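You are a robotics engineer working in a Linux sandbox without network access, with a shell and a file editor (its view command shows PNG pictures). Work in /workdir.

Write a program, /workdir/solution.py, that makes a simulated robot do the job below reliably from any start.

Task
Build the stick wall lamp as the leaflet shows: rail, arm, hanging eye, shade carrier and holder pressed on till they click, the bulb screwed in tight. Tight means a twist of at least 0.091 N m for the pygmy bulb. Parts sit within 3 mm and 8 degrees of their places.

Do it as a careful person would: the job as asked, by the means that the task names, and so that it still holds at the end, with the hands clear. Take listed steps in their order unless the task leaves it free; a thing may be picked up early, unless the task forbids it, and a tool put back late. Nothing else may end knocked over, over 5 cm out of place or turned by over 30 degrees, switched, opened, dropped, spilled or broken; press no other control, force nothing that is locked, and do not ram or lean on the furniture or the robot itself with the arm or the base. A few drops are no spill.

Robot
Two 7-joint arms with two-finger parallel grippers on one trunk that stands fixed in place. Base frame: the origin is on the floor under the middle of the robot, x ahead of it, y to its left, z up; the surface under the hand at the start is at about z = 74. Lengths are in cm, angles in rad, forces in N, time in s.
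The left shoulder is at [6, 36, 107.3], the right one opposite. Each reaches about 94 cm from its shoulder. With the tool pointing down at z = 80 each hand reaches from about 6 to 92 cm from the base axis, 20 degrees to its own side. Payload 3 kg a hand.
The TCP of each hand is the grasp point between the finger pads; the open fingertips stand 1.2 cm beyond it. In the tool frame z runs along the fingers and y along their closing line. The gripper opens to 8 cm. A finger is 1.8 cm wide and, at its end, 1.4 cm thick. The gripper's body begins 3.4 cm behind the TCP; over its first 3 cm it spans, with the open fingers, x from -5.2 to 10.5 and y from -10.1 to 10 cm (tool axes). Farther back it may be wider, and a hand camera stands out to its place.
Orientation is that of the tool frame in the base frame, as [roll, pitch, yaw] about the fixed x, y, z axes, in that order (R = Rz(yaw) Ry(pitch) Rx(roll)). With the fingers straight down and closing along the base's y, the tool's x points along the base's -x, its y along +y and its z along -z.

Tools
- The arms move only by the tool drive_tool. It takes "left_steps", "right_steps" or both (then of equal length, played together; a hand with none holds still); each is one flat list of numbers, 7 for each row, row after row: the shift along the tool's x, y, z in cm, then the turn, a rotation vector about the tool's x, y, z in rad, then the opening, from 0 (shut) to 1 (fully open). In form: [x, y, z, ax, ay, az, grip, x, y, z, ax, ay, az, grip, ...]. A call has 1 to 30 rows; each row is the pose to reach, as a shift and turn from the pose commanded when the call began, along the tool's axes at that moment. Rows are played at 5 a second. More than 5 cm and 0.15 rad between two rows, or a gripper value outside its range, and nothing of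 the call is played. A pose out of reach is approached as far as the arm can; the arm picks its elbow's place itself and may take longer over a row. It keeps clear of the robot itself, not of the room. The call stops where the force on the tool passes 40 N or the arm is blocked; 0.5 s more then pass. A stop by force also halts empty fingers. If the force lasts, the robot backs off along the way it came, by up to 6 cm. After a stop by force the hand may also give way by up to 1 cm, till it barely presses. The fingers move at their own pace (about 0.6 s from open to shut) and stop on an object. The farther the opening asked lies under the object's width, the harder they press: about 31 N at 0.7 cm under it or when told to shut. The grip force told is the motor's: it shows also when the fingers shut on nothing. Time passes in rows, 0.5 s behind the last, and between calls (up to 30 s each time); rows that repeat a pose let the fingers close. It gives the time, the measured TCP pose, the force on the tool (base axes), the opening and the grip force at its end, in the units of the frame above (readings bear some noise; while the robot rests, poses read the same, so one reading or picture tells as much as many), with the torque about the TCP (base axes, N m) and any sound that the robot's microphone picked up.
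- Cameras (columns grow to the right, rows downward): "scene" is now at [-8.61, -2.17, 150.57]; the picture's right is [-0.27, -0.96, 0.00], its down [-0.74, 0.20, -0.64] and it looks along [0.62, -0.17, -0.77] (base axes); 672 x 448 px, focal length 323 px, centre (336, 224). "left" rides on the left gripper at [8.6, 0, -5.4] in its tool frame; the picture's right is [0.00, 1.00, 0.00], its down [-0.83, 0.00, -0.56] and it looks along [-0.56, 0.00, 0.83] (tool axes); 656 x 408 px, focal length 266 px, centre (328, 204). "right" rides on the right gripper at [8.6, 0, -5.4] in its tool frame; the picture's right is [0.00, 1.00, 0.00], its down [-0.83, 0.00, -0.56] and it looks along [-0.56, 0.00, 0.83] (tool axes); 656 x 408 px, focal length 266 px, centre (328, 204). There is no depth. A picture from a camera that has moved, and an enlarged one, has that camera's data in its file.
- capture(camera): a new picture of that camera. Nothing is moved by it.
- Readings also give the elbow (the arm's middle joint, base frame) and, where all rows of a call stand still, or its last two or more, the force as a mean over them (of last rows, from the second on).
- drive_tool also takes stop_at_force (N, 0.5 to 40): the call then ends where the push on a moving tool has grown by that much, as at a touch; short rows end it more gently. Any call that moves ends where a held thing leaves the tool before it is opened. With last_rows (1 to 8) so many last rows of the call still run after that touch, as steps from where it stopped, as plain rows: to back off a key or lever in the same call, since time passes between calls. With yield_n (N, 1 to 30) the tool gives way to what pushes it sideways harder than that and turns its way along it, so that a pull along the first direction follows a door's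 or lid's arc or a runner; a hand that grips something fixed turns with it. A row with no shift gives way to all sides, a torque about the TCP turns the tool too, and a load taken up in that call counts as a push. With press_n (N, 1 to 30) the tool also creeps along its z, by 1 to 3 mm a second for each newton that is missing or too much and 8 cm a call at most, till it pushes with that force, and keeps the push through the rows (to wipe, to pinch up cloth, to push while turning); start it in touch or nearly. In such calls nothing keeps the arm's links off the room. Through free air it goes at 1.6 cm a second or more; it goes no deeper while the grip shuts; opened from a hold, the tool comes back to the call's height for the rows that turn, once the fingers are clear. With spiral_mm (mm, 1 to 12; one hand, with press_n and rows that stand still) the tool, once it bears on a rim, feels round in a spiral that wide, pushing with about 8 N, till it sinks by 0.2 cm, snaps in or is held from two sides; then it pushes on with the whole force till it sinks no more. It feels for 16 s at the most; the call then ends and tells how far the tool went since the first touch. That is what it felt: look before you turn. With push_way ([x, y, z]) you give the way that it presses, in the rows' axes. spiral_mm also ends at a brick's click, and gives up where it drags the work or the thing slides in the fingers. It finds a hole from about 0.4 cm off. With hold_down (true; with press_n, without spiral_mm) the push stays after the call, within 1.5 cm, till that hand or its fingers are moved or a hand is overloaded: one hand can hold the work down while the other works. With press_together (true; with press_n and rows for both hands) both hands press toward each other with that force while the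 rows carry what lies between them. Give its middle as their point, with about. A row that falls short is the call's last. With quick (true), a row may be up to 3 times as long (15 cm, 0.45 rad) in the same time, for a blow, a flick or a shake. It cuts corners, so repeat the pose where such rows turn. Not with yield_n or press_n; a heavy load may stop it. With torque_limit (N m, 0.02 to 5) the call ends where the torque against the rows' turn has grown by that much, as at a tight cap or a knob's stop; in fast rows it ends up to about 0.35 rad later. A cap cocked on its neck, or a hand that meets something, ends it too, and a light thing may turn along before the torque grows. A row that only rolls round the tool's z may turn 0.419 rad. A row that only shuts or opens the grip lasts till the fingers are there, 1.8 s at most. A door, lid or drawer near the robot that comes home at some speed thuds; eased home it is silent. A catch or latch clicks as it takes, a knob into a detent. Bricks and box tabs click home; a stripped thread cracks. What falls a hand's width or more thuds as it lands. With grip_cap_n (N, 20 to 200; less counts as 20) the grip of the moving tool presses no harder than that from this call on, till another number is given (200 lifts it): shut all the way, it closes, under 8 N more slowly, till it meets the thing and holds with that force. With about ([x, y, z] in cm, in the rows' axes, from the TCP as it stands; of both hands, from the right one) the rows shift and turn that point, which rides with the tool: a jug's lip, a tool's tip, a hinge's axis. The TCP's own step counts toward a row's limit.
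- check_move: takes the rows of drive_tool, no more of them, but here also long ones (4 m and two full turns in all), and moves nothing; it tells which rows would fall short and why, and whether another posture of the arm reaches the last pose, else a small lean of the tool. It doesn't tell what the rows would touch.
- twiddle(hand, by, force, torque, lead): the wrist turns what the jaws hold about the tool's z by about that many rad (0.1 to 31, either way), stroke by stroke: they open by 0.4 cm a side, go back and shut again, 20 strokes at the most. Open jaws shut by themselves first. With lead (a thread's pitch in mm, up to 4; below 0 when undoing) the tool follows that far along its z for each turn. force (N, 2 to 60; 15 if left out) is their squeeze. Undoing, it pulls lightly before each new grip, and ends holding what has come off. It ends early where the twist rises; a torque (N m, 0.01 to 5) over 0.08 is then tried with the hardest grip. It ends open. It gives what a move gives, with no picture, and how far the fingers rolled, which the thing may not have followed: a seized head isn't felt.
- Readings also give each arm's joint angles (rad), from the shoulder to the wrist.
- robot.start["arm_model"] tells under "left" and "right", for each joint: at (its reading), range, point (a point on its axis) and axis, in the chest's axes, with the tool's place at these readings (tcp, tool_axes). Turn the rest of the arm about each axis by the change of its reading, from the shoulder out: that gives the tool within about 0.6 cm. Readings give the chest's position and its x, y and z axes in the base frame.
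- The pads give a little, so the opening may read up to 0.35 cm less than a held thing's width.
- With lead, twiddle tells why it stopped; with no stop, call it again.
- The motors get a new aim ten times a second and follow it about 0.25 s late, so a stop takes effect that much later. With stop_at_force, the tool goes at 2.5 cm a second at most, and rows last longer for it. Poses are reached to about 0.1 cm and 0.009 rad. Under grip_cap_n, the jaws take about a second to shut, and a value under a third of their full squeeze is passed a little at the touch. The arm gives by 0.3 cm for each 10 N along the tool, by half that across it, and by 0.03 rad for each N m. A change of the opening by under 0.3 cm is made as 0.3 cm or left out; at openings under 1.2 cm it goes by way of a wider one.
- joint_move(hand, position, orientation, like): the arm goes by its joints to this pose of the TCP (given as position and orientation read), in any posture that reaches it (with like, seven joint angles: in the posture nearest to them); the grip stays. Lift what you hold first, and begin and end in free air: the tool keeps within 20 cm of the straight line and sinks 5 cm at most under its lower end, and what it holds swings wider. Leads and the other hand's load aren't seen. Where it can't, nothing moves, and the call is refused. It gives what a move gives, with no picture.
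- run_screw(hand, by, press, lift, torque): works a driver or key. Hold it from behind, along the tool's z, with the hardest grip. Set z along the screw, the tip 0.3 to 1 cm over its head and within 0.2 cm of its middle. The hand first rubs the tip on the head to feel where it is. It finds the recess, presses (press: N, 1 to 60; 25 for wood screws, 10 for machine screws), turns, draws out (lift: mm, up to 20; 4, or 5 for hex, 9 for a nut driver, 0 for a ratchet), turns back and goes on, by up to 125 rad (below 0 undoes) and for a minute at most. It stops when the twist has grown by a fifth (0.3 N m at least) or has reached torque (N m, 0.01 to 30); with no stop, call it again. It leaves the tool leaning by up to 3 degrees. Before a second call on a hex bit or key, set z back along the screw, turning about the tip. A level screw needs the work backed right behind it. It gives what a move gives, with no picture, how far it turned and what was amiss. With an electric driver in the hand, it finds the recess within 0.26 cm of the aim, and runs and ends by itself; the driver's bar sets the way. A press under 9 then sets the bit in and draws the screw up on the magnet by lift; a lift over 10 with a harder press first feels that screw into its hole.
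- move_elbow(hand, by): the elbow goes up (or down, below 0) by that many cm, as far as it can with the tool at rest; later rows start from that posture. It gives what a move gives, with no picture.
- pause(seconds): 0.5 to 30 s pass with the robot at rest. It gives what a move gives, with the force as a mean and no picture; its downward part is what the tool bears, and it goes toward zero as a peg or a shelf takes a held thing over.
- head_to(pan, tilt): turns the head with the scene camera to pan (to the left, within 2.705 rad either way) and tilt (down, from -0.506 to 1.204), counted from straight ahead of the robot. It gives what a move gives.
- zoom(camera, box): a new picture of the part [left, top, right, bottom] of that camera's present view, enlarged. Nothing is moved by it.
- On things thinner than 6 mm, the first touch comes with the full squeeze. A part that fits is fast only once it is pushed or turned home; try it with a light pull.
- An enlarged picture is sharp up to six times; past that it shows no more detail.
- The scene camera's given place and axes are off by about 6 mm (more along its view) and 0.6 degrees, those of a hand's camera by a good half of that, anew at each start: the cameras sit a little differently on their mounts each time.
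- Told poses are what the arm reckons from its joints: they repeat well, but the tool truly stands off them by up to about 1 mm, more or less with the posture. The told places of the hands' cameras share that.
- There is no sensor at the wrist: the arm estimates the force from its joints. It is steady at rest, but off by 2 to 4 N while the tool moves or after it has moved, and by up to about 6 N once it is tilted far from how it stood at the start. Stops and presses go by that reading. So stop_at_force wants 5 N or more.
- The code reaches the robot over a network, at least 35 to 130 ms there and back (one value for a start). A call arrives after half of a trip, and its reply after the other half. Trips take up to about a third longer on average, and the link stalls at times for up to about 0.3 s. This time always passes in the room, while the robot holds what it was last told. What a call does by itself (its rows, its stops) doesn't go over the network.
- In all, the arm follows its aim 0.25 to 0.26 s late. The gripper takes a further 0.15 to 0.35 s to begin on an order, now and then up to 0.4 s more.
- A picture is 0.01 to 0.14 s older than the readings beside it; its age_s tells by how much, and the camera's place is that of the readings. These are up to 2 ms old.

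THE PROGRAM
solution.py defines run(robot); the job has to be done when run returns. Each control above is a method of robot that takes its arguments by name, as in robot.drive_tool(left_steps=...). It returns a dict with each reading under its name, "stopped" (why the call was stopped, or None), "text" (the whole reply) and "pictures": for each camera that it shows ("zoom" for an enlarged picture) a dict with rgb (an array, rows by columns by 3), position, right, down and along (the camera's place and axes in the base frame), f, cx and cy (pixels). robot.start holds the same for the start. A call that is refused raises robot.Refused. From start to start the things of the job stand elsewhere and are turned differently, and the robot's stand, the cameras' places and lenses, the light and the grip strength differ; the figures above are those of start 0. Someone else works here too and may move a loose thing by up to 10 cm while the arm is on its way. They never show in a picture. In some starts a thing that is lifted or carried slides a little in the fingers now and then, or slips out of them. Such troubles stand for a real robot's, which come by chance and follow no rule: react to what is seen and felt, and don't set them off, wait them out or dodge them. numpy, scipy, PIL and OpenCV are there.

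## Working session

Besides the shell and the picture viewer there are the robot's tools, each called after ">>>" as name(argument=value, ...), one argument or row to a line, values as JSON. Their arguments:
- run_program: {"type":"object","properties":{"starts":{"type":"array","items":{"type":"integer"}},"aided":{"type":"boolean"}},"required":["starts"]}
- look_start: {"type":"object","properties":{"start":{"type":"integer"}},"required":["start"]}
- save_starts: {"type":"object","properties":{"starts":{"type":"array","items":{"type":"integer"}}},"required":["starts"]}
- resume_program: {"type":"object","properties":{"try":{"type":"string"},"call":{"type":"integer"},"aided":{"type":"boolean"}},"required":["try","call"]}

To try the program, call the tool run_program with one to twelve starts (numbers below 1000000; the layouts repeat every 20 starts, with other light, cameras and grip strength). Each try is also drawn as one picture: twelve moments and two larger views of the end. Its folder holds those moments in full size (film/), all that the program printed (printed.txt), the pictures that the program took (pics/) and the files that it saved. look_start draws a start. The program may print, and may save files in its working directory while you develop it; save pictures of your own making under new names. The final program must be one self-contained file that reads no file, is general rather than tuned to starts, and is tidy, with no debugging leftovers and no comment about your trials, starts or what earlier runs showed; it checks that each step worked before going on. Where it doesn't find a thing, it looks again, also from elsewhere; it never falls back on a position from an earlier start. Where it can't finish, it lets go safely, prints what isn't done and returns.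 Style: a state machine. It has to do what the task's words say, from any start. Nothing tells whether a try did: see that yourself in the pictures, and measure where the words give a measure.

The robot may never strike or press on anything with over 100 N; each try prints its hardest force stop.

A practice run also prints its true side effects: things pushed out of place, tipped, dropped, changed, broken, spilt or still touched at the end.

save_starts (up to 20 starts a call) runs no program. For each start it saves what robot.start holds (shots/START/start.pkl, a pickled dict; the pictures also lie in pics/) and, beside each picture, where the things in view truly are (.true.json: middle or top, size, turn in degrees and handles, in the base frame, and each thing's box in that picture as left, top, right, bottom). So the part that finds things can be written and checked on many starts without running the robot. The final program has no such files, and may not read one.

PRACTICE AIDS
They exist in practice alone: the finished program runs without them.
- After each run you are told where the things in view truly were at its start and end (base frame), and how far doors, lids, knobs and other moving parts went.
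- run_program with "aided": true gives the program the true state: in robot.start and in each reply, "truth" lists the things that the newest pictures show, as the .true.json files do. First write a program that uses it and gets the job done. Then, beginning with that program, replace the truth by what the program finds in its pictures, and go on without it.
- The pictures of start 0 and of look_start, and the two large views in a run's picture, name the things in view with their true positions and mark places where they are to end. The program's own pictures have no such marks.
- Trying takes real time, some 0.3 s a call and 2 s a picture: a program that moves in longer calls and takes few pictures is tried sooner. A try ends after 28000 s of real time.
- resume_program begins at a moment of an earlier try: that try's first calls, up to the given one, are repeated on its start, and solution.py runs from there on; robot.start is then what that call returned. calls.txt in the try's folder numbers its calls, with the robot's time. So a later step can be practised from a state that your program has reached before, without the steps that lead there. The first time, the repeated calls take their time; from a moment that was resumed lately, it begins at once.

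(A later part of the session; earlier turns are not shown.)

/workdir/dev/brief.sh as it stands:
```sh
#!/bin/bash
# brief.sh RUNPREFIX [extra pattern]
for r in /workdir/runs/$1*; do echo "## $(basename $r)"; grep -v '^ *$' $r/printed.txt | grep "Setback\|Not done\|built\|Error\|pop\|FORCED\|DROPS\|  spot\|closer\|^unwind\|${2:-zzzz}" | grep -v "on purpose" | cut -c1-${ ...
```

>>> run_program(
  starts=[21,22,26,28,30,32],
  aided=true,
)

```text
start 21: the program ran to its end; ended at 1309 s after 882 calls; force stops 0; side effects: none; picture: runs/069_start21/film.png
truly, at the start (base frame, cm): slatted back plate middle [51.9, -6.7, 76.6], turned -91.0 degrees; triangle brace middle [50.8, 11.8, 79.1], turned -91.0 degrees; triangle brace middle [57.8, 11.7, 79.1], turned -91.0 degrees; drum shade middle [54.8, -36.3, 81.6], turned -91.0 degrees; notched rail middle [41.8, 14.0, 77.2], turned -91.0 degrees; forked arm middle [56.5, 22.2, 81.8], turned -91.0 degrees; hanging eye middle [46.1, 24.6, 76.5], turned -91.0 degrees; shade carrier middle [42.0, -25.5, 77.2], turned -91.0 degrees; ribbed bulb holder middle [54.0, -25.8, 78.1], turned -91.0 degrees; pygmy bulb middle [41.8, -36.0, 79.1], turned -91.0 degrees; stick wall lamp leaflet middle [80.4, -11.6, 87.3], turned -99.0 degrees; green craft board middle [49.9, -6.7, 76.1], turned -91.0 degrees
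truly, at the end (base frame, cm): slatted back plate middle [51.9, -6.7, 76.6], turned -91.0 degrees; triangle brace middle [50.8, -0.7, 79.7], turned -91.0 degrees; triangle brace middle [53.3, -0.7, 79.7], turned -91.0 degrees; drum shade middle [54.8, -36.3, 81.6], turned -91.0 degrees; notched rail middle [51.9, -5.4, 77.0], turned -91.0 degrees; forked arm middle [52.0, -2.7, 82.5], turned -91.0 degrees; hanging eye middle [41.0, -2.5, 76.5], turned 179.0 degrees; shade carrier middle [42.0, -25.5, 77.2], turned -91.0 degrees; ribbed bulb holder middle [54.0, -25.8, 78.1], turned -91.0 degrees; pygmy bulb middle [41.8, -36.0, 79.1], turned -91.0 degrees; green craft board middle [49.9, -6.7, 76.1], turned -91.0 degrees; stick wall lamp leaflet middle [80.4, -11.6, 87.3], turned -99.0 degrees
  0.001 -1.592] [-0.241 -0.34  -0.315 -0.006  0.005  0.008] 1.3539712731217346
search: lamp [-0.016  1.998  0.016  0.002 -0.002 -0.001] 0.47
   bulb 0.63/127 [ 0.002 -0.003 -0.003  0.     0.     0.02 ]
   shade carrier 0.69/374 [-0.003 -0.001  0.002  0.     0.     0.001]
   holder 0.62/237 [ 0.001 -0.     0.002  0.     0.    -0.001]
   shade 0.49/819 [-0.     0.001 -0.005  0.     0.    -0.002]
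===== hanging eye 1196.1
hunt hanging eye [-4.025 -8.993  0.595] [[-4.0, -9.6, 0.0], [3.2, 3.2, 0.6], [-6.0, 5.2, 0.6], [-0.8, 3.2, 0.6], [27.6, 13.6, 0.0]]
  spot [-4.  -9.6  0. ] 4 (array([ -4.032, -10.175,   0.057,   0.007,   0.003,  -1.571]), '0.56/79')
  closer [ -4.033 -10.192   0.061   0.001  -0.012  -1.544] 0.56/159
===== hanging eye 1270.8
plan left c0.7 lean 0.01 sw -0.63 w 1.12 at [-0.2  0.   1.6] -> left c0.7 lean 0.01 sw -0.63 w 1.12 at [-0.2  0.   1.6] 
sight [-0.047  0.046  0.003 -0.    -0.    -0.02 ] 0.67/15
at [ 0.047  0.003  0.021 -0.    -0.    -0.   ] False 0.33248343665903407
gap 1.09 for 1.12
Not done: hanging eye, shade carrier, holder, bulb, shade
--------------------------------------------------------------------------------------------------------------------------------------------------------------------------------------------------------------------------------------------------------------------------------------------------------------------------------------------------------------------------------------------------------------------------------------------------------------------------------------------------------------------------------------------------------------------------------------------------------------------------------------------------------------------------------------------------------------------------------------------------------------------------------------------------------------------------------------------------------------------------------------------------------------------------------------------------------------------------------------------------------------------------------------------------------------------------------------------------------------------------------------------------------------------------------------------------------------------------------------------------------------------------------------------------------------------------------------------------------------------------------------------------------------------------------------------------------
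real time 1120 cpu 263

start 22: the program ran to its end; ended at 1043 s after 705 calls; force stops 0; side effects: none; picture: runs/069_start22/film.png
truly, at the start (base frame, cm): slatted back plate middle [61.8, -15.0, 76.6], turned -93.0 degrees; triangle brace middle [61.4, 3.5, 79.1], turned -93.0 degrees; triangle brace middle [68.4, 3.1, 79.1], turned -93.0 degrees; drum shade middle [63.5, -44.7, 81.6], turned -93.0 degrees; notched rail middle [52.5, 6.1, 77.2], turned -93.0 degrees; forked arm middle [67.5, 13.7, 81.8], turned -93.0 degrees; hanging eye middle [57.2, 16.5, 76.5], turned -93.0 degrees; shade carrier middle [51.1, -33.4, 77.2], turned -93.0 degrees; ribbed bulb holder middle [63.1, -34.1, 78.1], turned -93.0 degrees; pygmy bulb middle [50.5, -43.9, 79.1], turned -93.0 degrees; green craft board middle [59.8, -14.9, 76.1], turned -93.0 degrees
truly, at the end (base frame, cm): slatted back plate middle [61.7, -15.0, 76.6], turned -94.0 degrees; triangle brace middle [61.0, -8.9, 79.7], turned -94.0 degrees; triangle brace middle [63.4, -9.2, 79.7], turned -94.0 degrees; drum shade middle [62.1, -11.0, 94.5], turned -94.0 degrees; notched rail middle [61.8, -13.7, 77.0], turned -94.0 degrees; forked arm middle [62.0, -11.0, 82.5], turned -94.0 degrees; hanging eye middle [62.6, -4.0, 77.1], turned -94.0 degrees; shade carrier middle [62.0, -11.0, 88.5], turned -93.0 degrees; ribbed bulb holder middle [62.0, -11.0, 91.1], turned -94.0 degrees; green craft board middle [59.8, -14.9, 76.1], turned -93.0 degrees
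rt by 1.5 cm and 0.052 rad; another posture of the arm reaches the last pose)
plan right c0.2 lean 0.00 sw 1.00 w 5.60 at [0.  0.  9.6] -> right c0.1 lean 0.00 sw 0.97 w 5.60 at [0.  0.  9.6] 
sight [ 0.01   0.045  0.     0.     0.    -0.034] 0.65/213
at [ 0.024 -0.073 -0.056  0.002  0.001 -0.004] False 8.399999999999997
gap 5.62 for 5.6
measure: slid [-0.03  -0.015 -0.045  0.003  0.005  0.003] sup 0.68/210 lamp [ 0.021  1.993 -0.008 -0.001 -0.002 -0.007] sup 0.55/175
off [ 0.004  0.132 10.394  0.005 -0.002 -0.   ]
measure: slid [ 0.037 -0.018  0.038  0.002 -0.006 -0.   ] sup 0.80/177 lamp [ 0.02   2.045  0.028 -0.001 -0.002 -0.004] sup 0.68/120
off [-0.09  -0.005  1.91  -0.005  0.007 -0.004]
in [-0.052  0.021 -0.01   0.001  0.003 -0.003] [-0.6, 0.6, 5.2] 5
inspect (array([-0.037,  0.042, -0.001,  0.002,  0.003, -0.002]), '0.78/194') lamp [-0.007  2.044 -0.006] 0.72
inspect (array([ 0.045, -0.005, -0.018,  0.   ,  0.003,  0.007]), '0.77/40') (array([-0.031, -0.024, -0.032,  0.001,  0.003,  0.003]), '0.78/60') lamp [-0.004  1.922 -0.015] 0.67
The lamp is built.
---------------------------------------------------------------------------------------------------------------------------------------------------------------------------------------------------------------------------------------------------------------------------------------------------------------------------------------------------------------------------------------------------------------------------------------------------------------------------------------------------------------------------------------------------------------------------------------------------------------------------------------------------------------------------------------------------------------------------------------------------------------------------------------------------------------------------------------------------------------------------------------------------------------------------------------------------------------------------------------------------------------------------------------------------------------------------------------------------------------------------------------------------------------------------------------------------------------------------------------------------------------------------------------------------------------------------------------------------------------------------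-----------------------------------------------------------------------------
real time 911 cpu 161

start 26: the program ran to its end; ended at 1355 s after 896 calls; force stops 0; side effects: none; picture: runs/069_start26/film.png
truly, at the start (base frame, cm): slatted back plate middle [46.4, -12.6, 76.6], turned -91.0 degrees; triangle brace middle [45.1, 5.9, 79.1], turned -91.0 degrees; triangle brace middle [52.1, 5.8, 79.1], turned -91.0 degrees; drum shade middle [49.6, -42.1, 81.6], turned -91.0 degrees; notched rail middle [36.1, 8.0, 77.2], turned -91.0 degrees; forked arm middle [50.7, 16.4, 81.8], turned -91.0 degrees; hanging eye middle [40.2, 18.7, 76.5], turned -91.0 degrees; shade carrier middle [36.7, -31.5, 77.2], turned -91.0 degrees; ribbed bulb holder middle [48.7, -31.6, 78.1], turned -91.0 degrees; pygmy bulb middle [36.6, -42.0, 79.1], turned -91.0 degrees; stick wall lamp leaflet middle [73.3, -22.5, 87.3], turned -86.0 degrees; green craft board middle [44.4, -12.6, 76.1], turned -91.0 degrees
truly, at the end (base frame, cm): slatted back plate middle [46.3, -12.4, 76.6], turned -92.0 degrees; triangle brace middle [45.3, -6.4, 79.7], turned -92.0 degrees; triangle brace middle [47.7, -6.4, 79.7], turned -92.0 degrees; drum shade middle [46.5, -8.4, 94.5], turned -92.0 degrees; notched rail middle [46.3, -11.1, 77.0], turned -92.0 degrees; forked arm middle [46.4, -8.4, 82.5], turned -92.0 degrees; hanging eye middle [46.7, -1.4, 77.1], turned -92.0 degrees; shade carrier middle [46.4, -8.4, 88.5], turned -92.0 degrees; ribbed bulb holder middle [46.4, -8.4, 91.1], turned -92.0 degrees; pygmy bulb middle [46.4, -8.4, 94.3], turned 132.0 degrees; stick wall lamp leaflet middle [73.3, -22.5, 87.3], turned -86.0 degrees; green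 craft board middle [44.4, -12.6, 76.1], turned -91.0 degrees
75 19.787] [1.7, 2.8, 1.6] [1.3, -0.1, 1.3]
tight 8.971 0
===== shade 1268.9
plan right c0.4 lean 0.00 sw 0.97 w 5.60 at [0.  0.  9.6] -> right c0.2 lean 0.00 sw 0.96 w 5.60 at [0.  0.  9.6] 
sight [-0.01   0.015  0.058  0.     0.     0.003] 0.70/187
at [-0.04   0.031 -0.031  0.001  0.002 -0.001] False 8.399999999999997
gap 5.62 for 5.6
measure: slid [ 0.006 -0.015 -0.035 -0.002  0.004 -0.001] sup 0.77/178 lamp [-0.202  1.803  0.044 -0.001 -0.001 -0.026] sup 0.61/189
off [ 0.055  0.013 10.412 -0.002 -0.005  0.02 ]
measure: slid [-0.004 -0.009 -0.013 -0.    -0.002 -0.003] sup 0.82/190 lamp [-0.2    1.837  0.024 -0.001 -0.001 -0.024] sup 0.74/131
off [-0.004  0.023  2.053  0.005  0.001  0.003]
in [-0.041  0.02   0.033  0.003 -0.001  0.002] [-0.2, 0.3, 6.6] 5
inspect (array([-0.007,  0.066, -0.077,  0.004,  0.001, -0.002]), '0.81/210') lamp [-0.202  1.842 -0.023] 0.75
inspect (array([-0.01 , -0.012, -0.012, -0.001,  0.001,  0.006]), '0.83/40') (array([ 0.053,  0.02 , -0.031,  0.   ,  0.001, -0.005]), '0.81/60') lamp [-0.184  1.828 -0.026] 0.73
The lamp is built.
--------------------------------------------------------------------------------------------------------------------------------------------------------------------------------------------------------------------------------------------------------------------------------------------------------------------------------------------------------------------------------------------------------------------------------------------------------------------------------------------------------------------------------------------------------------------------------------------------------------------------------------------------------------------------------------------------------------------------------------------------------------------------------------------------------------------------------------------------------------------------------------------------------------------------------------------------------------------------------------------------------------------------------------------------------------------------------------------------------------------------------------------------------------------------------------------------------------------------------------------------------------------------------------------------------------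------------------------------------------------------------------------------------------------------------------------------------------
real time 1191 cpu 213

start 28: the program ran to its end; ended at 1171 s after 764 calls; force stops 0; side effects: none; picture: runs/069_start28/film.png
truly, at the start (base frame, cm): slatted back plate middle [47.9, -2.5, 76.6], turned -93.0 degrees; triangle brace middle [47.3, 16.0, 79.1], turned -93.0 degrees; triangle brace middle [54.3, 15.7, 79.1], turned -93.0 degrees; drum shade middle [50.0, -32.2, 81.6], turned -93.0 degrees; notched rail middle [38.4, 18.4, 77.2], turned -93.0 degrees; forked arm middle [53.3, 26.2, 81.8], turned -93.0 degrees; hanging eye middle [42.9, 29.0, 76.5], turned -93.0 degrees; shade carrier middle [37.5, -21.1, 77.2], turned -93.0 degrees; ribbed bulb holder middle [49.5, -21.6, 78.1], turned -93.0 degrees; pygmy bulb middle [37.0, -31.6, 79.1], turned -93.0 degrees; stick wall lamp leaflet middle [77.7, -9.8, 87.3], turned -89.0 degrees; green craft board middle [45.9, -2.5, 76.1], turned -93.0 degrees
truly, at the end (base frame, cm): slatted back plate middle [47.8, -2.6, 76.6], turned -94.0 degrees; triangle brace middle [47.0, 3.5, 79.7], turned -94.0 degrees; triangle brace middle [49.4, 3.4, 79.7], turned -94.0 degrees; drum shade middle [48.0, 1.5, 94.5], turned -94.0 degrees; notched rail middle [47.9, -1.3, 77.0], turned -94.0 degrees; forked arm middle [48.1, 1.4, 82.5], turned -94.0 degrees; hanging eye middle [48.6, 8.4, 77.1], turned -94.0 degrees; shade carrier middle [48.1, 1.4, 88.5], turned -93.0 degrees; ribbed bulb holder middle [48.0, 1.4, 91.1], turned -94.0 degrees; stick wall lamp leaflet middle [77.7, -9.8, 87.3], turned -89.0 degrees
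 19.665] [-0.3, 2.6, 1.3] [0.9, -3.8, -0.2]
tight 9.53 0
===== shade 1097.8
plan right c0.4 lean 0.00 sw 0.99 w 5.60 at [0.  0.  9.6] -> right c0.1 lean 0.01 sw 0.96 w 5.60 at [0.  0.  9.6] 
sight [-0.001  0.031  0.006  0.     0.    -0.021] 0.70/186
at [ 0.025 -0.021  0.108  0.004 -0.     0.001] False 8.399999999999993
gap 5.62 for 5.6
measure: slid [-0.008 -0.008 -0.043  0.001  0.006 -0.   ] sup 0.71/221 lamp [ 0.031  1.924  0.065  0.    -0.004 -0.015] sup 0.58/173
off [ 0.088  0.254 10.385  0.007 -0.005  0.   ]
measure: slid [ 0.029 -0.002  0.008 -0.001 -0.005 -0.002] sup 0.83/173 lamp [ 0.025  1.908  0.029 -0.001 -0.003 -0.014] sup 0.73/118
off [ 0.02  -0.005  1.999 -0.005  0.003  0.002]
in [-0.07  -0.037  0.029 -0.003  0.002  0.001] [0.5, -2.9, -0.2] 5
inspect (array([-0.098, -0.037, -0.014, -0.002,  0.006, -0.   ]), '0.83/189') lamp [ 0.01   1.9   -0.015] 0.69
inspect (array([-0.028,  0.013, -0.017,  0.   ,  0.002,  0.002]), '0.83/41') (array([-0.025, -0.01 , -0.039,  0.001, -0.   , -0.001]), '0.82/59') lamp [-0.008  1.913 -0.023] 0.76
The lamp is built.
----------------------------------------------------------------------------------------------------------------------------------------------------------------------------------------------------------------------------------------------------------------------------------------------------------------------------------------------------------------------------------------------------------------------------------------------------------------------------------------------------------------------------------------------------------------------------------------------------------------------------------------------------------------------------------------------------------------------------------------------------------------------------------------------------------------------------------------------------------------------------------------------------------------------------------------------------------------------------------------------------------------------------------------------------------------------------------------------------------------------------------------------------------------------------------------------------------------------------------------------------------------------------------------------------------------------------------------------------------------------------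----------------------------------------------------------------------------
real time 1074 cpu 178

start 30: the program ran to its end; ended at 1169 s after 771 calls; force stops 0; side effects: none; picture: runs/069_start30/film.png
truly, at the start (base frame, cm): slatted back plate middle [51.4, 3.0, 76.6], turned -90.0 degrees; triangle brace middle [49.9, 21.5, 79.1], turned -90.0 degrees; triangle brace middle [56.9, 21.5, 79.1], turned -90.0 degrees; drum shade middle [54.9, -26.5, 81.6], turned -90.0 degrees; notched rail middle [40.9, 23.5, 77.2], turned -90.0 degrees; forked arm middle [55.4, 32.0, 81.8], turned -90.0 degrees; hanging eye middle [44.9, 34.2, 76.5], turned -90.0 degrees; shade carrier middle [41.9, -16.0, 77.2], turned -90.0 degrees; ribbed bulb holder middle [53.9, -16.0, 78.1], turned -90.0 degrees; pygmy bulb middle [41.9, -26.5, 79.1], turned -90.0 degrees; green craft board middle [49.4, 3.0, 76.1], turned -90.0 degrees; stick wall lamp leaflet middle [80.7, 10.0, 87.3], turned -101.0 degrees
truly, at the end (base frame, cm): slatted back plate middle [51.4, 3.0, 76.6], turned -91.0 degrees; triangle brace middle [50.3, 9.0, 79.7], turned -91.0 degrees; triangle brace middle [52.6, 9.0, 79.7], turned -91.0 degrees; drum shade middle [51.5, 7.0, 94.5], turned -91.0 degrees; notched rail middle [51.4, 4.3, 77.0], turned -91.0 degrees; forked arm middle [51.4, 7.0, 82.5], turned -91.0 degrees; hanging eye middle [51.6, 14.0, 77.1], turned -91.0 degrees; shade carrier middle [51.4, 7.0, 88.5], turned -90.0 degrees; ribbed bulb holder middle [51.4, 7.0, 91.1], turned -90.0 degrees; pygmy bulb middle [51.4, 7.0, 94.3], turned 89.0 degrees; green craft board middle [49.4, 3.0, 76.1], turned -90.0 degrees
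24 19.725] [-5.6, 1.1, -0.9] [0.1, 1.1, -1.5]
tight 9.53 0
===== shade 1096.5
plan right c0.2 lean 0.00 sw 0.93 w 5.60 at [0.  0.  9.6] -> right c0.1 lean 0.00 sw 0.97 w 5.60 at [0.  0.  9.6] 
sight [ 0.022  0.017 -0.02   0.     0.     0.042] 0.69/195
at [ 0.04  -0.056  0.001  0.001 -0.005  0.001] False 8.399999999999999
gap 5.61 for 5.6
measure: slid [-0.042 -0.049 -0.095  0.004  0.006  0.006] sup 0.66/210 lamp [ 0.075  1.966  0.056 -0.    -0.004 -0.009] sup 0.54/168
off [ 0.055  0.16  10.44   0.003 -0.005  0.   ]
measure: slid [ 0.    -0.007  0.033 -0.    -0.005 -0.011] sup 0.81/176 lamp [ 0.024  2.011  0.027 -0.001 -0.002 -0.007] sup 0.67/117
off [-0.042  0.03   1.987  0.003  0.005  0.007]
in [-0.054  0.043  0.038  0.003  0.005 -0.   ] [0.5, 0.3, 2.7] 5
inspect (array([-0.065,  0.075, -0.004,  0.004,  0.007, -0.006]), '0.77/192') lamp [ 0.028  1.98  -0.008] 0.63
inspect (array([-0.027, -0.02 , -0.021,  0.001,  0.001, -0.004]), '0.79/40') (array([-0.008, -0.01 , -0.033,  0.001,  0.001,  0.006]), '0.79/59') lamp [-0.008  1.922 -0.018] 0.70
The lamp is built.
----------------------------------------------------------------------------------------------------------------------------------------------------------------------------------------------------------------------------------------------------------------------------------------------------------------------------------------------------------------------------------------------------------------------------------------------------------------------------------------------------------------------------------------------------------------------------------------------------------------------------------------------------------------------------------------------------------------------------------------------------------------------------------------------------------------------------------------------------------------------------------------------------------------------------------------------------------------------------------------------------------------------------------------------------------------------------------------------------------------------------------------------------------------------------------------------------------------------------------------------------------------------------------------------------------------------------------------------------------------------------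----------------------------------------------------------------------------
real time 1101 cpu 186

start 32: the program ran to its end; ended at 815 s after 558 calls; force stops 0; side effects: none; picture: runs/069_start32/film.png
truly, at the start (base frame, cm): slatted back plate middle [53.1, -11.3, 76.6], turned -93.0 degrees; triangle brace middle [52.5, 7.2, 79.1], turned -93.0 degrees; triangle brace middle [59.5, 6.9, 79.1], turned -93.0 degrees; drum shade middle [55.0, -41.0, 81.6], turned -93.0 degrees; notched rail middle [43.7, 9.7, 77.2], turned -93.0 degrees; forked arm middle [58.6, 17.4, 81.8], turned -93.0 degrees; hanging eye middle [48.2, 20.2, 76.5], turned -93.0 degrees; shade carrier middle [42.6, -29.8, 77.2], turned -93.0 degrees; ribbed bulb holder middle [54.6, -30.4, 78.1], turned -93.0 degrees; pygmy bulb middle [42.0, -40.3, 79.1], turned -93.0 degrees; stick wall lamp leaflet middle [82.1, -12.6, 87.3], turned -98.0 degrees; green craft board middle [51.1, -11.2, 76.1], turned -93.0 degrees
truly, at the end (base frame, cm): slatted back plate middle [53.1, -11.3, 76.6], turned -93.0 degrees; triangle brace middle [52.2, -5.3, 79.7], turned -93.0 degrees; triangle brace middle [54.6, -5.4, 79.7], turned -93.0 degrees; drum shade middle [55.0, -41.0, 81.6], turned -93.0 degrees; notched rail middle [53.1, -10.0, 77.0], turned -93.0 degrees; forked arm middle [53.3, -7.3, 82.5], turned -93.0 degrees; hanging eye middle [52.6, 16.8, 77.7], turned 176.0 degrees; shade carrier middle [42.6, -29.8, 77.2], turned -93.0 degrees; ribbed bulb holder middle [54.6, -30.4, 78.1], turned -93.0 degrees; pygmy bulb middle [42.0, -40.3, 79.1], turned -93.0 degrees; green craft board middle [51.1, -11.2, 76.1], turned -93.0 degrees
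8, 0.0], [-6.8, 4.8, 0.6], [-1.6, 3.2, 0.6], [2.8, 3.2, 0.6], [21.6, -27.2, -1.9]]
  spot [-8.  -8.8  0. ] 4 (array([-8.62 , -8.87 ,  0.547,  0.001,  1.554, -0.012]), '0.71/58')
  closer [-8.625 -8.878  0.559 -0.008  1.553 -0.004] 0.69/118
===== hanging eye 722.7
plan left c2.5 lean 0.30 sw 0.97 w 1.80 at [-2.5  0.  -0. ] -> right c2.8 lean 0.30 sw -2.17 w 1.12 at [-0.2  0.   1.7] [14.7 -7.3 13.8 -0.4  1.4  0.1]
sight [-0.001 -0.008  0.016  0.008  0.    -0.   ] 0.75/12
at [-0.001 -0.03  -0.066  0.003 -0.005 -0.   ] False 1.6850151906911117
gap 1.75 for 1.8
Setback: no free way for the left hand
   CHANGE call 521 hanging eye [42.6, -2.8, 106.7] -176.0 90 was [42.6, -2.8, 81.3] -175.0 90
   CHANGE call 522 hanging eye [50.2, 32.9, 106.5] 145.0 107 was [42.6, -2.8, 106.7] -176.0 90
calib right 4 [ 51.081 -11.151  76.014  -0.      0.001  -1.625] [ 0.384  0.021 -0.057  0.005  0.003 -0.001] 0.9611127775017106
search: lamp [ 0.034  2.014 -0.002  0.004  0.004  0.002] 0.49
Setback: no free way for the left hand
Not done: hanging eye, shade carrier, holder, bulb, shade
---------------------------------------------------------------------------------------------------------------------------------------------------------------------------------------------------------------------------------------------------------------------------------------------------------------------------------------------------------------------------------------------------------------------------------------------------------------------------------------------------------------------------------------------------------------------------------------------------------------------------------------------------------------------------------------------------------------------------------------------------------------------------------------------------------------------------------------------------------------------------------------------------------------------------------------------------------------------------------------------------------------------------------------------------------------------------------------------------------------------------------------------------------------------------------------------------------------------------------------------------------------------------------------------------------------------------------------------------------------------------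-----------------------------------------------------------------------------
real time 753 cpu 144
```

```bash
cd /workdir && W=190 dev/brief.sh 069 '^plan.*w \(0.17\|1.12\|1.80\)\|^gap.*for \(0.17\|1.12\|1.8\)$\|hand over'
```

```text
## 069_start21
 1 FORCED eye side 1
 1 plan left c0.4 lean 0.00 sw 0.94 w 1.12 at [-0.2  0.   1.6] -> right c4.3 lean 1.57 sw -2.17 w 0.17 at [-2.9  0.9  0.1] [15.8 -7.8 14.2  0.8 -0.1 -1.2]
 1 gap 1.12 for 1.12
 1 hand over [-0.022  0.057 -0.091 -0.     0.006  0.   ] 0.73/29
 1 hand over [ 0.036 -0.011 -0.034 -0.    -0.046  0.   ] 0.76/31
 1 gap 0.13 for 0.17
 1   spot [ 8.4 -8.4  0. ] 4 (array([ 8.458, -7.663,  0.703,  1.427,  0.737,  0.514]), '0.73/71')
 1   closer [ 8.448 -7.662  0.684  1.427  0.749  0.503] 0.71/142
 1 plan right c3.7 lean 0.60 sw 1.78 w 0.17 at [-2.9  0.6  0.1] -> left c0.0 lean 0.00 sw -2.17 w 1.12 at [-0.2  0.   1.6] [-4.1 -8.2 14.4  0.5 -0.5 -1.9]
 1 gap 0.16 for 0.17
 1 hand over [-0.029  0.052  0.1    0.     0.     0.032] 0.82/24
 1 hand over [-0.012 -0.002  0.005  0.     0.    -0.005] 0.85/22
 1 gap 1.09 for 1.12
 1   spot [ -4. -10.   0.] 4 (array([ -3.991, -10.166,   0.062,   0.013,   0.008,  -1.577]), '0.57/80')
 1   closer [ -3.993 -10.181   0.079   0.012   0.004  -1.578] 0.55/165
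 1 plan left c0.7 lean 0.01 sw -0.59 w 1.12 at [-0.2  0.   1.6] -> left c0.7 lean 0.01 sw -0.59 w 1.12 at [-0.2  0.   1.6] 
 1 gap 1.09 for 1.12
 1   spot [ -4. -10.   0.] 4 (array([ -4.045, -10.25 ,   0.082,   0.002,  -0.003,  -1.57 ]), '0.62/80')
 1   closer [ -4.057 -10.238   0.071   0.006   0.     -1.577] 0.60/163
 1 plan left c0.7 lean 0.01 sw -0.59 w 1.12 at [-0.2  0.   1.6] -> left c0.7 lean 0.01 sw -0.59 w 1.12 at [-0.2  0.   1.6] 
 1 gap 1.09 for 1.12
 1   spot [-4.  -9.6  0. ] 4 (array([ -4.022, -10.21 ,   0.107,   0.005,  -0.006,  -1.561]), '0.62/79')
 1   closer [ -4.015 -10.218   0.109   0.01   -0.004  -1.564] 0.57/157
 1 plan left c0.7 lean 0.01 sw -0.61 w 1.12 at [-0.2  0.   1.6] -> left c0.7 lean 0.01 sw -0.61 w 1.12 at [-0.2  0.   1.6] 
 1 gap 1.12 for 1.12
 1   spot [-4.  -9.6  0. ] 4 (array([ -3.985, -10.233,   0.066,   0.003,  -0.009,  -1.569]), '0.61/80')
 1   closer [ -3.989 -10.237   0.052  -0.002  -0.005  -1.585] 0.60/162
 1 plan left c0.7 lean 0.00 sw -0.59 w 1.12 at [-0.2  0.   1.6] -> left c0.7 lean 0.00 sw -0.59 w 1.12 at [-0.2  0.   1.6] 
 1 gap 1.09 for 1.12
 1   spot [-4.  -9.6  0. ] 4 (array([ -4.032, -10.175,   0.057,   0.007,   0.003,  -1.571]), '0.56/79')
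 1   closer [ -4.033 -10.192   0.061   0.001  -0.012  -1.544] 0.56/159
 1 plan left c0.7 lean 0.01 sw -0.63 w 1.12 at [-0.2  0.   1.6] -> left c0.7 lean 0.01 sw -0.63 w 1.12 at [-0.2  0.   1.6] 
 1 gap 1.09 for 1.12
 1 Not done: hanging eye, shade carrier, holder, bulb, shade
## 069_start22
 1 FORCED eye side 1
 1 plan left c0.2 lean 0.00 sw 0.96 w 1.12 at [-0.2  0.   1.6] -> right c4.3 lean 1.57 sw -2.17 w 0.17 at [-2.9  0.9  0.1] [15.8 -7.8 14.2  0.8 -0.1 -1.2]
 1 gap 1.12 for 1.12
 3 Setback: no free way for the left hand
 1   spot [-27.2   0.    0. ] 4 (array([-26.797,   0.057,  -0.009,  -0.01 ,   0.016,  -0.011]), '0.62/81')
 1   closer [-26.798   0.062  -0.003  -0.004   0.02   -0.007] 0.61/164
 1 plan left c0.9 lean 0.28 sw 0.98 w 1.12 at [-0.2  0.   1.7] -> left c0.8 lean 0.30 sw 0.97 w 1.12 at [-0.2  0.   1.7] 
 1 gap 1.12 for 1.12
 1 FORCED on the table bulb [42.969 -6.983 -1.264]
 1   spot [43.2 -7.2 -1.9] 4 (array([42.909, -7.075, -1.893, -0.001,  0.017,  1.608]), '0.54/68')
 1   closer [42.93  -7.079 -1.903 -0.017 -0.017 -3.091] 0.57/135
 1 The lamp is built.
## 069_start26
 1 FORCED eye side -1
 1 plan left c0.6 lean 0.00 sw 0.97 w 1.12 at [-0.2  0.   1.6] -> right c4.3 lean 1.57 sw -2.17 w 0.17 at [-2.9 -0.9  0.1] [-16.6  -7.4  13.8  -1.8   0.6   2. ]
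 1 gap 1.12 for 1.12
 1 hand over [ 0.066  0.004  0.057 -0.    -0.025  0.   ] 0.80/27
 1 hand over [ 0.039 -0.009 -0.01   0.    -0.001 -0.   ] 0.77/26
 1 gap 0.14 for 0.17
 1   spot [-8.  -9.2  0. ] 4 (array([-8.186, -8.437,  0.558,  1.183,  1.179, -1.227]), '0.73/65')
 1   closer [-8.191 -8.429  0.567  1.182  1.18  -1.225] 0.74/130
 1 plan left c6.1 lean 0.30 sw 2.54 w 1.80 at [-2.5  0.  -0. ] -> right c2.8 lean 0.30 sw -2.17 w 1.12 at [-0.2  0.   1.7] [14.7 -7.3 13.8 -0.4  1.4  0.1]
 1 gap 1.76 for 1.8
 3 Setback: no free way for the left hand
 1   spot [-28.4   0.4   0. ] 4 (array([-28.634,   0.067,   0.579,  -0.011,   1.555,   0.009]), '0.72/59')
 1   closer [-28.637   0.072   0.582  -0.007   1.556   0.006] 0.72/119
 1 plan left c2.7 lean 0.30 sw 0.96 w 1.80 at [-2.5  0.  -0. ] -> right c2.8 lean 0.30 sw -2.17 w 1.12 at [-0.2  0.   1.7] [14.7 -7.3 13.8 -0.4  1.4  0.1]
 1 gap 1.76 for 1.8
 1 hand over [ 0.008  0.114  0.072  0.     0.014 -0.001] 0.84/32
 1 hand over [-0.006 -0.013 -0.018  0.     0.002 -0.001] 0.82/30
 1 gap 1.12 for 1.12
 1 FORCED on the table shade carrier [42.968 -6.955 -1.251]
 1   spot [41.6 -6.8 -1.9] 4 (array([42.884, -6.991, -1.855, -0.002, -0.002, -3.141]), '0.72/272')
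 1   closer [42.888 -6.992 -1.859 -0.002 -0.001 -1.571] 0.73/540
 1 The lamp is built.
## 069_start28
 1 FORCED eye side 1
 1 plan left c0.7 lean 0.00 sw 0.97 w 1.12 at [-0.2  0.   1.6] -> right c4.3 lean 1.57 sw -2.17 w 0.17 at [-2.9  0.9  0.1] [15.9 -7.8 21.4  0.6 -0.2 -1. ]
 1 gap 1.12 for 1.12
 1 hand over [ 0.005  0.081 -0.031 -0.     0.032  0.   ] 0.77/28
 1 hand over [ 0.041 -0.     0.011 -0.    -0.022  0.   ] 0.76/28
 1 gap 0.16 for 0.17
 1   spot [ 8.4 -8.   0. ] 4 (array([ 8.417, -7.654,  0.654,  1.385,  0.697,  0.498]), '0.71/73')
 1   closer [ 8.439 -7.617  0.62   1.411  0.669  0.489] 0.70/142
 1 plan right c3.6 lean 0.60 sw 1.72 w 0.17 at [-2.8  0.6  0.1] -> left c0.0 lean 0.00 sw -2.17 w 1.12 at [-0.2  0.   1.6] [-17.3  -8.2  14.5   0.9  -1.3  -2.1]
 1 gap 0.14 for 0.17
 1 hand over [-0.087  0.034  0.003  0.     0.001  0.005] 0.83/27
 1 hand over [ 0.007  0.008 -0.001  0.     0.001 -0.002] 0.81/25
 1 gap 1.12 for 1.12
 1   spot [-12. -10.   0.] 4 (array([-11.921, -10.296,   0.043,   0.004,   0.002,  -1.573]), '0.67/78')
 1   closer [-11.898 -10.306   0.047   0.009  -0.013  -1.578] 0.68/159
 1 plan left c1.6 lean 0.30 sw 2.55 w 1.12 at [-0.2  0.   1.7] -> left c1.0 lean 0.30 sw 0.98 w 1.12 at [-0.2  0.   1.7] 
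 1 gap 1.1 for 1.12
 1 plan right c0.4 lean 0.00 sw 0.18 w 2.90 at [0.  0.  3.3] -> right c0.2 lean 0.00 sw 0.17 w 2.90 at [0.  0.  3.3] 
 1 FORCED on the table bulb [43.018 -6.94  -1.181]
 1   spot [43.6 -7.2 -1.9] 4 (array([42.93 , -7.134, -1.927, -0.017,  0.004, -1.199]), '0.61/68')
 1   closer [42.925 -7.145 -1.921 -0.019  0.    -1.279] 0.63/135
 1 The lamp is built.
## 069_start30
 1 FORCED eye side 1
 1 plan left c0.6 lean 0.00 sw 0.97 w 1.12 at [-0.2  0.   1.6] -> right c4.3 lean 1.57 sw -2.17 w 0.17 at [-2.9  0.9  0.1] [15.3 -7.6 20.8  0.6  0.4 -1.3]
 1 gap 1.1 for 1.12
 1 hand over [-0.048  0.11  -0.08  -0.     0.016  0.   ] 0.75/28
 1 hand over [-0.026  0.005  0.018 -0.    -0.002  0.   ] 0.76/28
 1 gap 0.15 for 0.17
 1   spot [ 8.8 -8.   0. ] 4 (array([ 8.548, -7.639,  0.701,  1.429,  0.693,  0.489]), '0.71/71')
 1   closer [ 8.521 -7.657  0.723  1.429  0.732  0.512] 0.73/142
 1 plan right c3.6 lean 0.60 sw 1.77 w 0.17 at [-2.8  0.6  0.1] -> left c0.0 lean 0.00 sw -2.17 w 1.12 at [-0.2  0.   1.6] [-17.3  -8.2  14.5   0.9  -1.3  -2.1]
 1 gap 0.15 for 0.17
 1 hand over [-0.009 -0.123  0.015 -0.    -0.001 -0.022] 0.82/28
 1 hand over [ 0.047  0.008  0.    -0.    -0.001  0.005] 0.81/26
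 1 gap 1.1 for 1.12
 1   spot [-12.   -9.6   0. ] 4 (array([-11.874, -10.215,   0.005,   0.023,   0.007,  -1.563]), '0.60/79')
 1   closer [-11.888 -10.225   0.029   0.019   0.004  -1.567] 0.62/158
 1 plan left c1.6 lean 0.29 sw 2.54 w 1.12 at [-0.2  0.   1.7] -> left c1.0 lean 0.30 sw 0.97 w 1.12 at [-0.2  0.   1.7] 
 1 gap 1.1 for 1.12
 1 FORCED on the table bulb [43.006 -6.873 -1.17 ]
 1   spot [43.6 -6.8 -1.9] 4 (array([42.93 , -6.939, -1.921, -0.003,  0.018,  0.464]), '0.56/68')
 1   closer [42.928 -6.94  -1.915 -0.002  0.016  0.487] 0.59/135
 1 The lamp is built.
## 069_start32
 1 FORCED eye side -1
 1 plan left c0.3 lean 0.00 sw 0.96 w 1.12 at [-0.2  0.   1.6] -> right c4.3 lean 1.57 sw -2.17 w 0.17 at [-2.9 -0.9  0.1] [-16.4  -6.7  13.9  -1.7  -0.1   1.8]
 1 gap 1.12 for 1.12
 1 hand over [ 0.07   0.029  0.022  0.    -0.008  0.   ] 0.78/28
 1 hand over [ 0.047 -0.011 -0.001 -0.    -0.006  0.   ] 0.75/27
 1 gap 0.17 for 0.17
 1   spot [-8.  -9.2  0. ] 4 (array([-8.085, -8.393,  0.564,  1.173,  1.192, -1.226]), '0.67/66')
 1   closer [-8.089 -8.395  0.562  1.165  1.197 -1.221] 0.67/131
 1 plan left c5.8 lean 0.30 sw 2.52 w 1.80 at [-2.5  0.  -0. ] -> right c2.8 lean 0.30 sw -2.17 w 1.12 at [-0.2  0.   1.7] [14.7 -7.3 13.8 -0.4  1.4  0.1]
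 1 gap 1.75 for 1.8
 3 Setback: no free way for the left hand
 1   spot [-8.  -8.8  0. ] 4 (array([-8.62 , -8.87 ,  0.547,  0.001,  1.554, -0.012]), '0.71/58')
 1   closer [-8.625 -8.878  0.559 -0.008  1.553 -0.004] 0.69/118
 1 plan left c2.5 lean 0.30 sw 0.97 w 1.80 at [-2.5  0.  -0. ] -> right c2.8 lean 0.30 sw -2.17 w 1.12 at [-0.2  0.   1.7] [14.7 -7.3 13.8 -0.4  1.4  0.1]
 1 gap 1.75 for 1.8
 2 Setback: no free way for the left hand
 1 Not done: hanging eye, shade carrier, holder, bulb, shade
```

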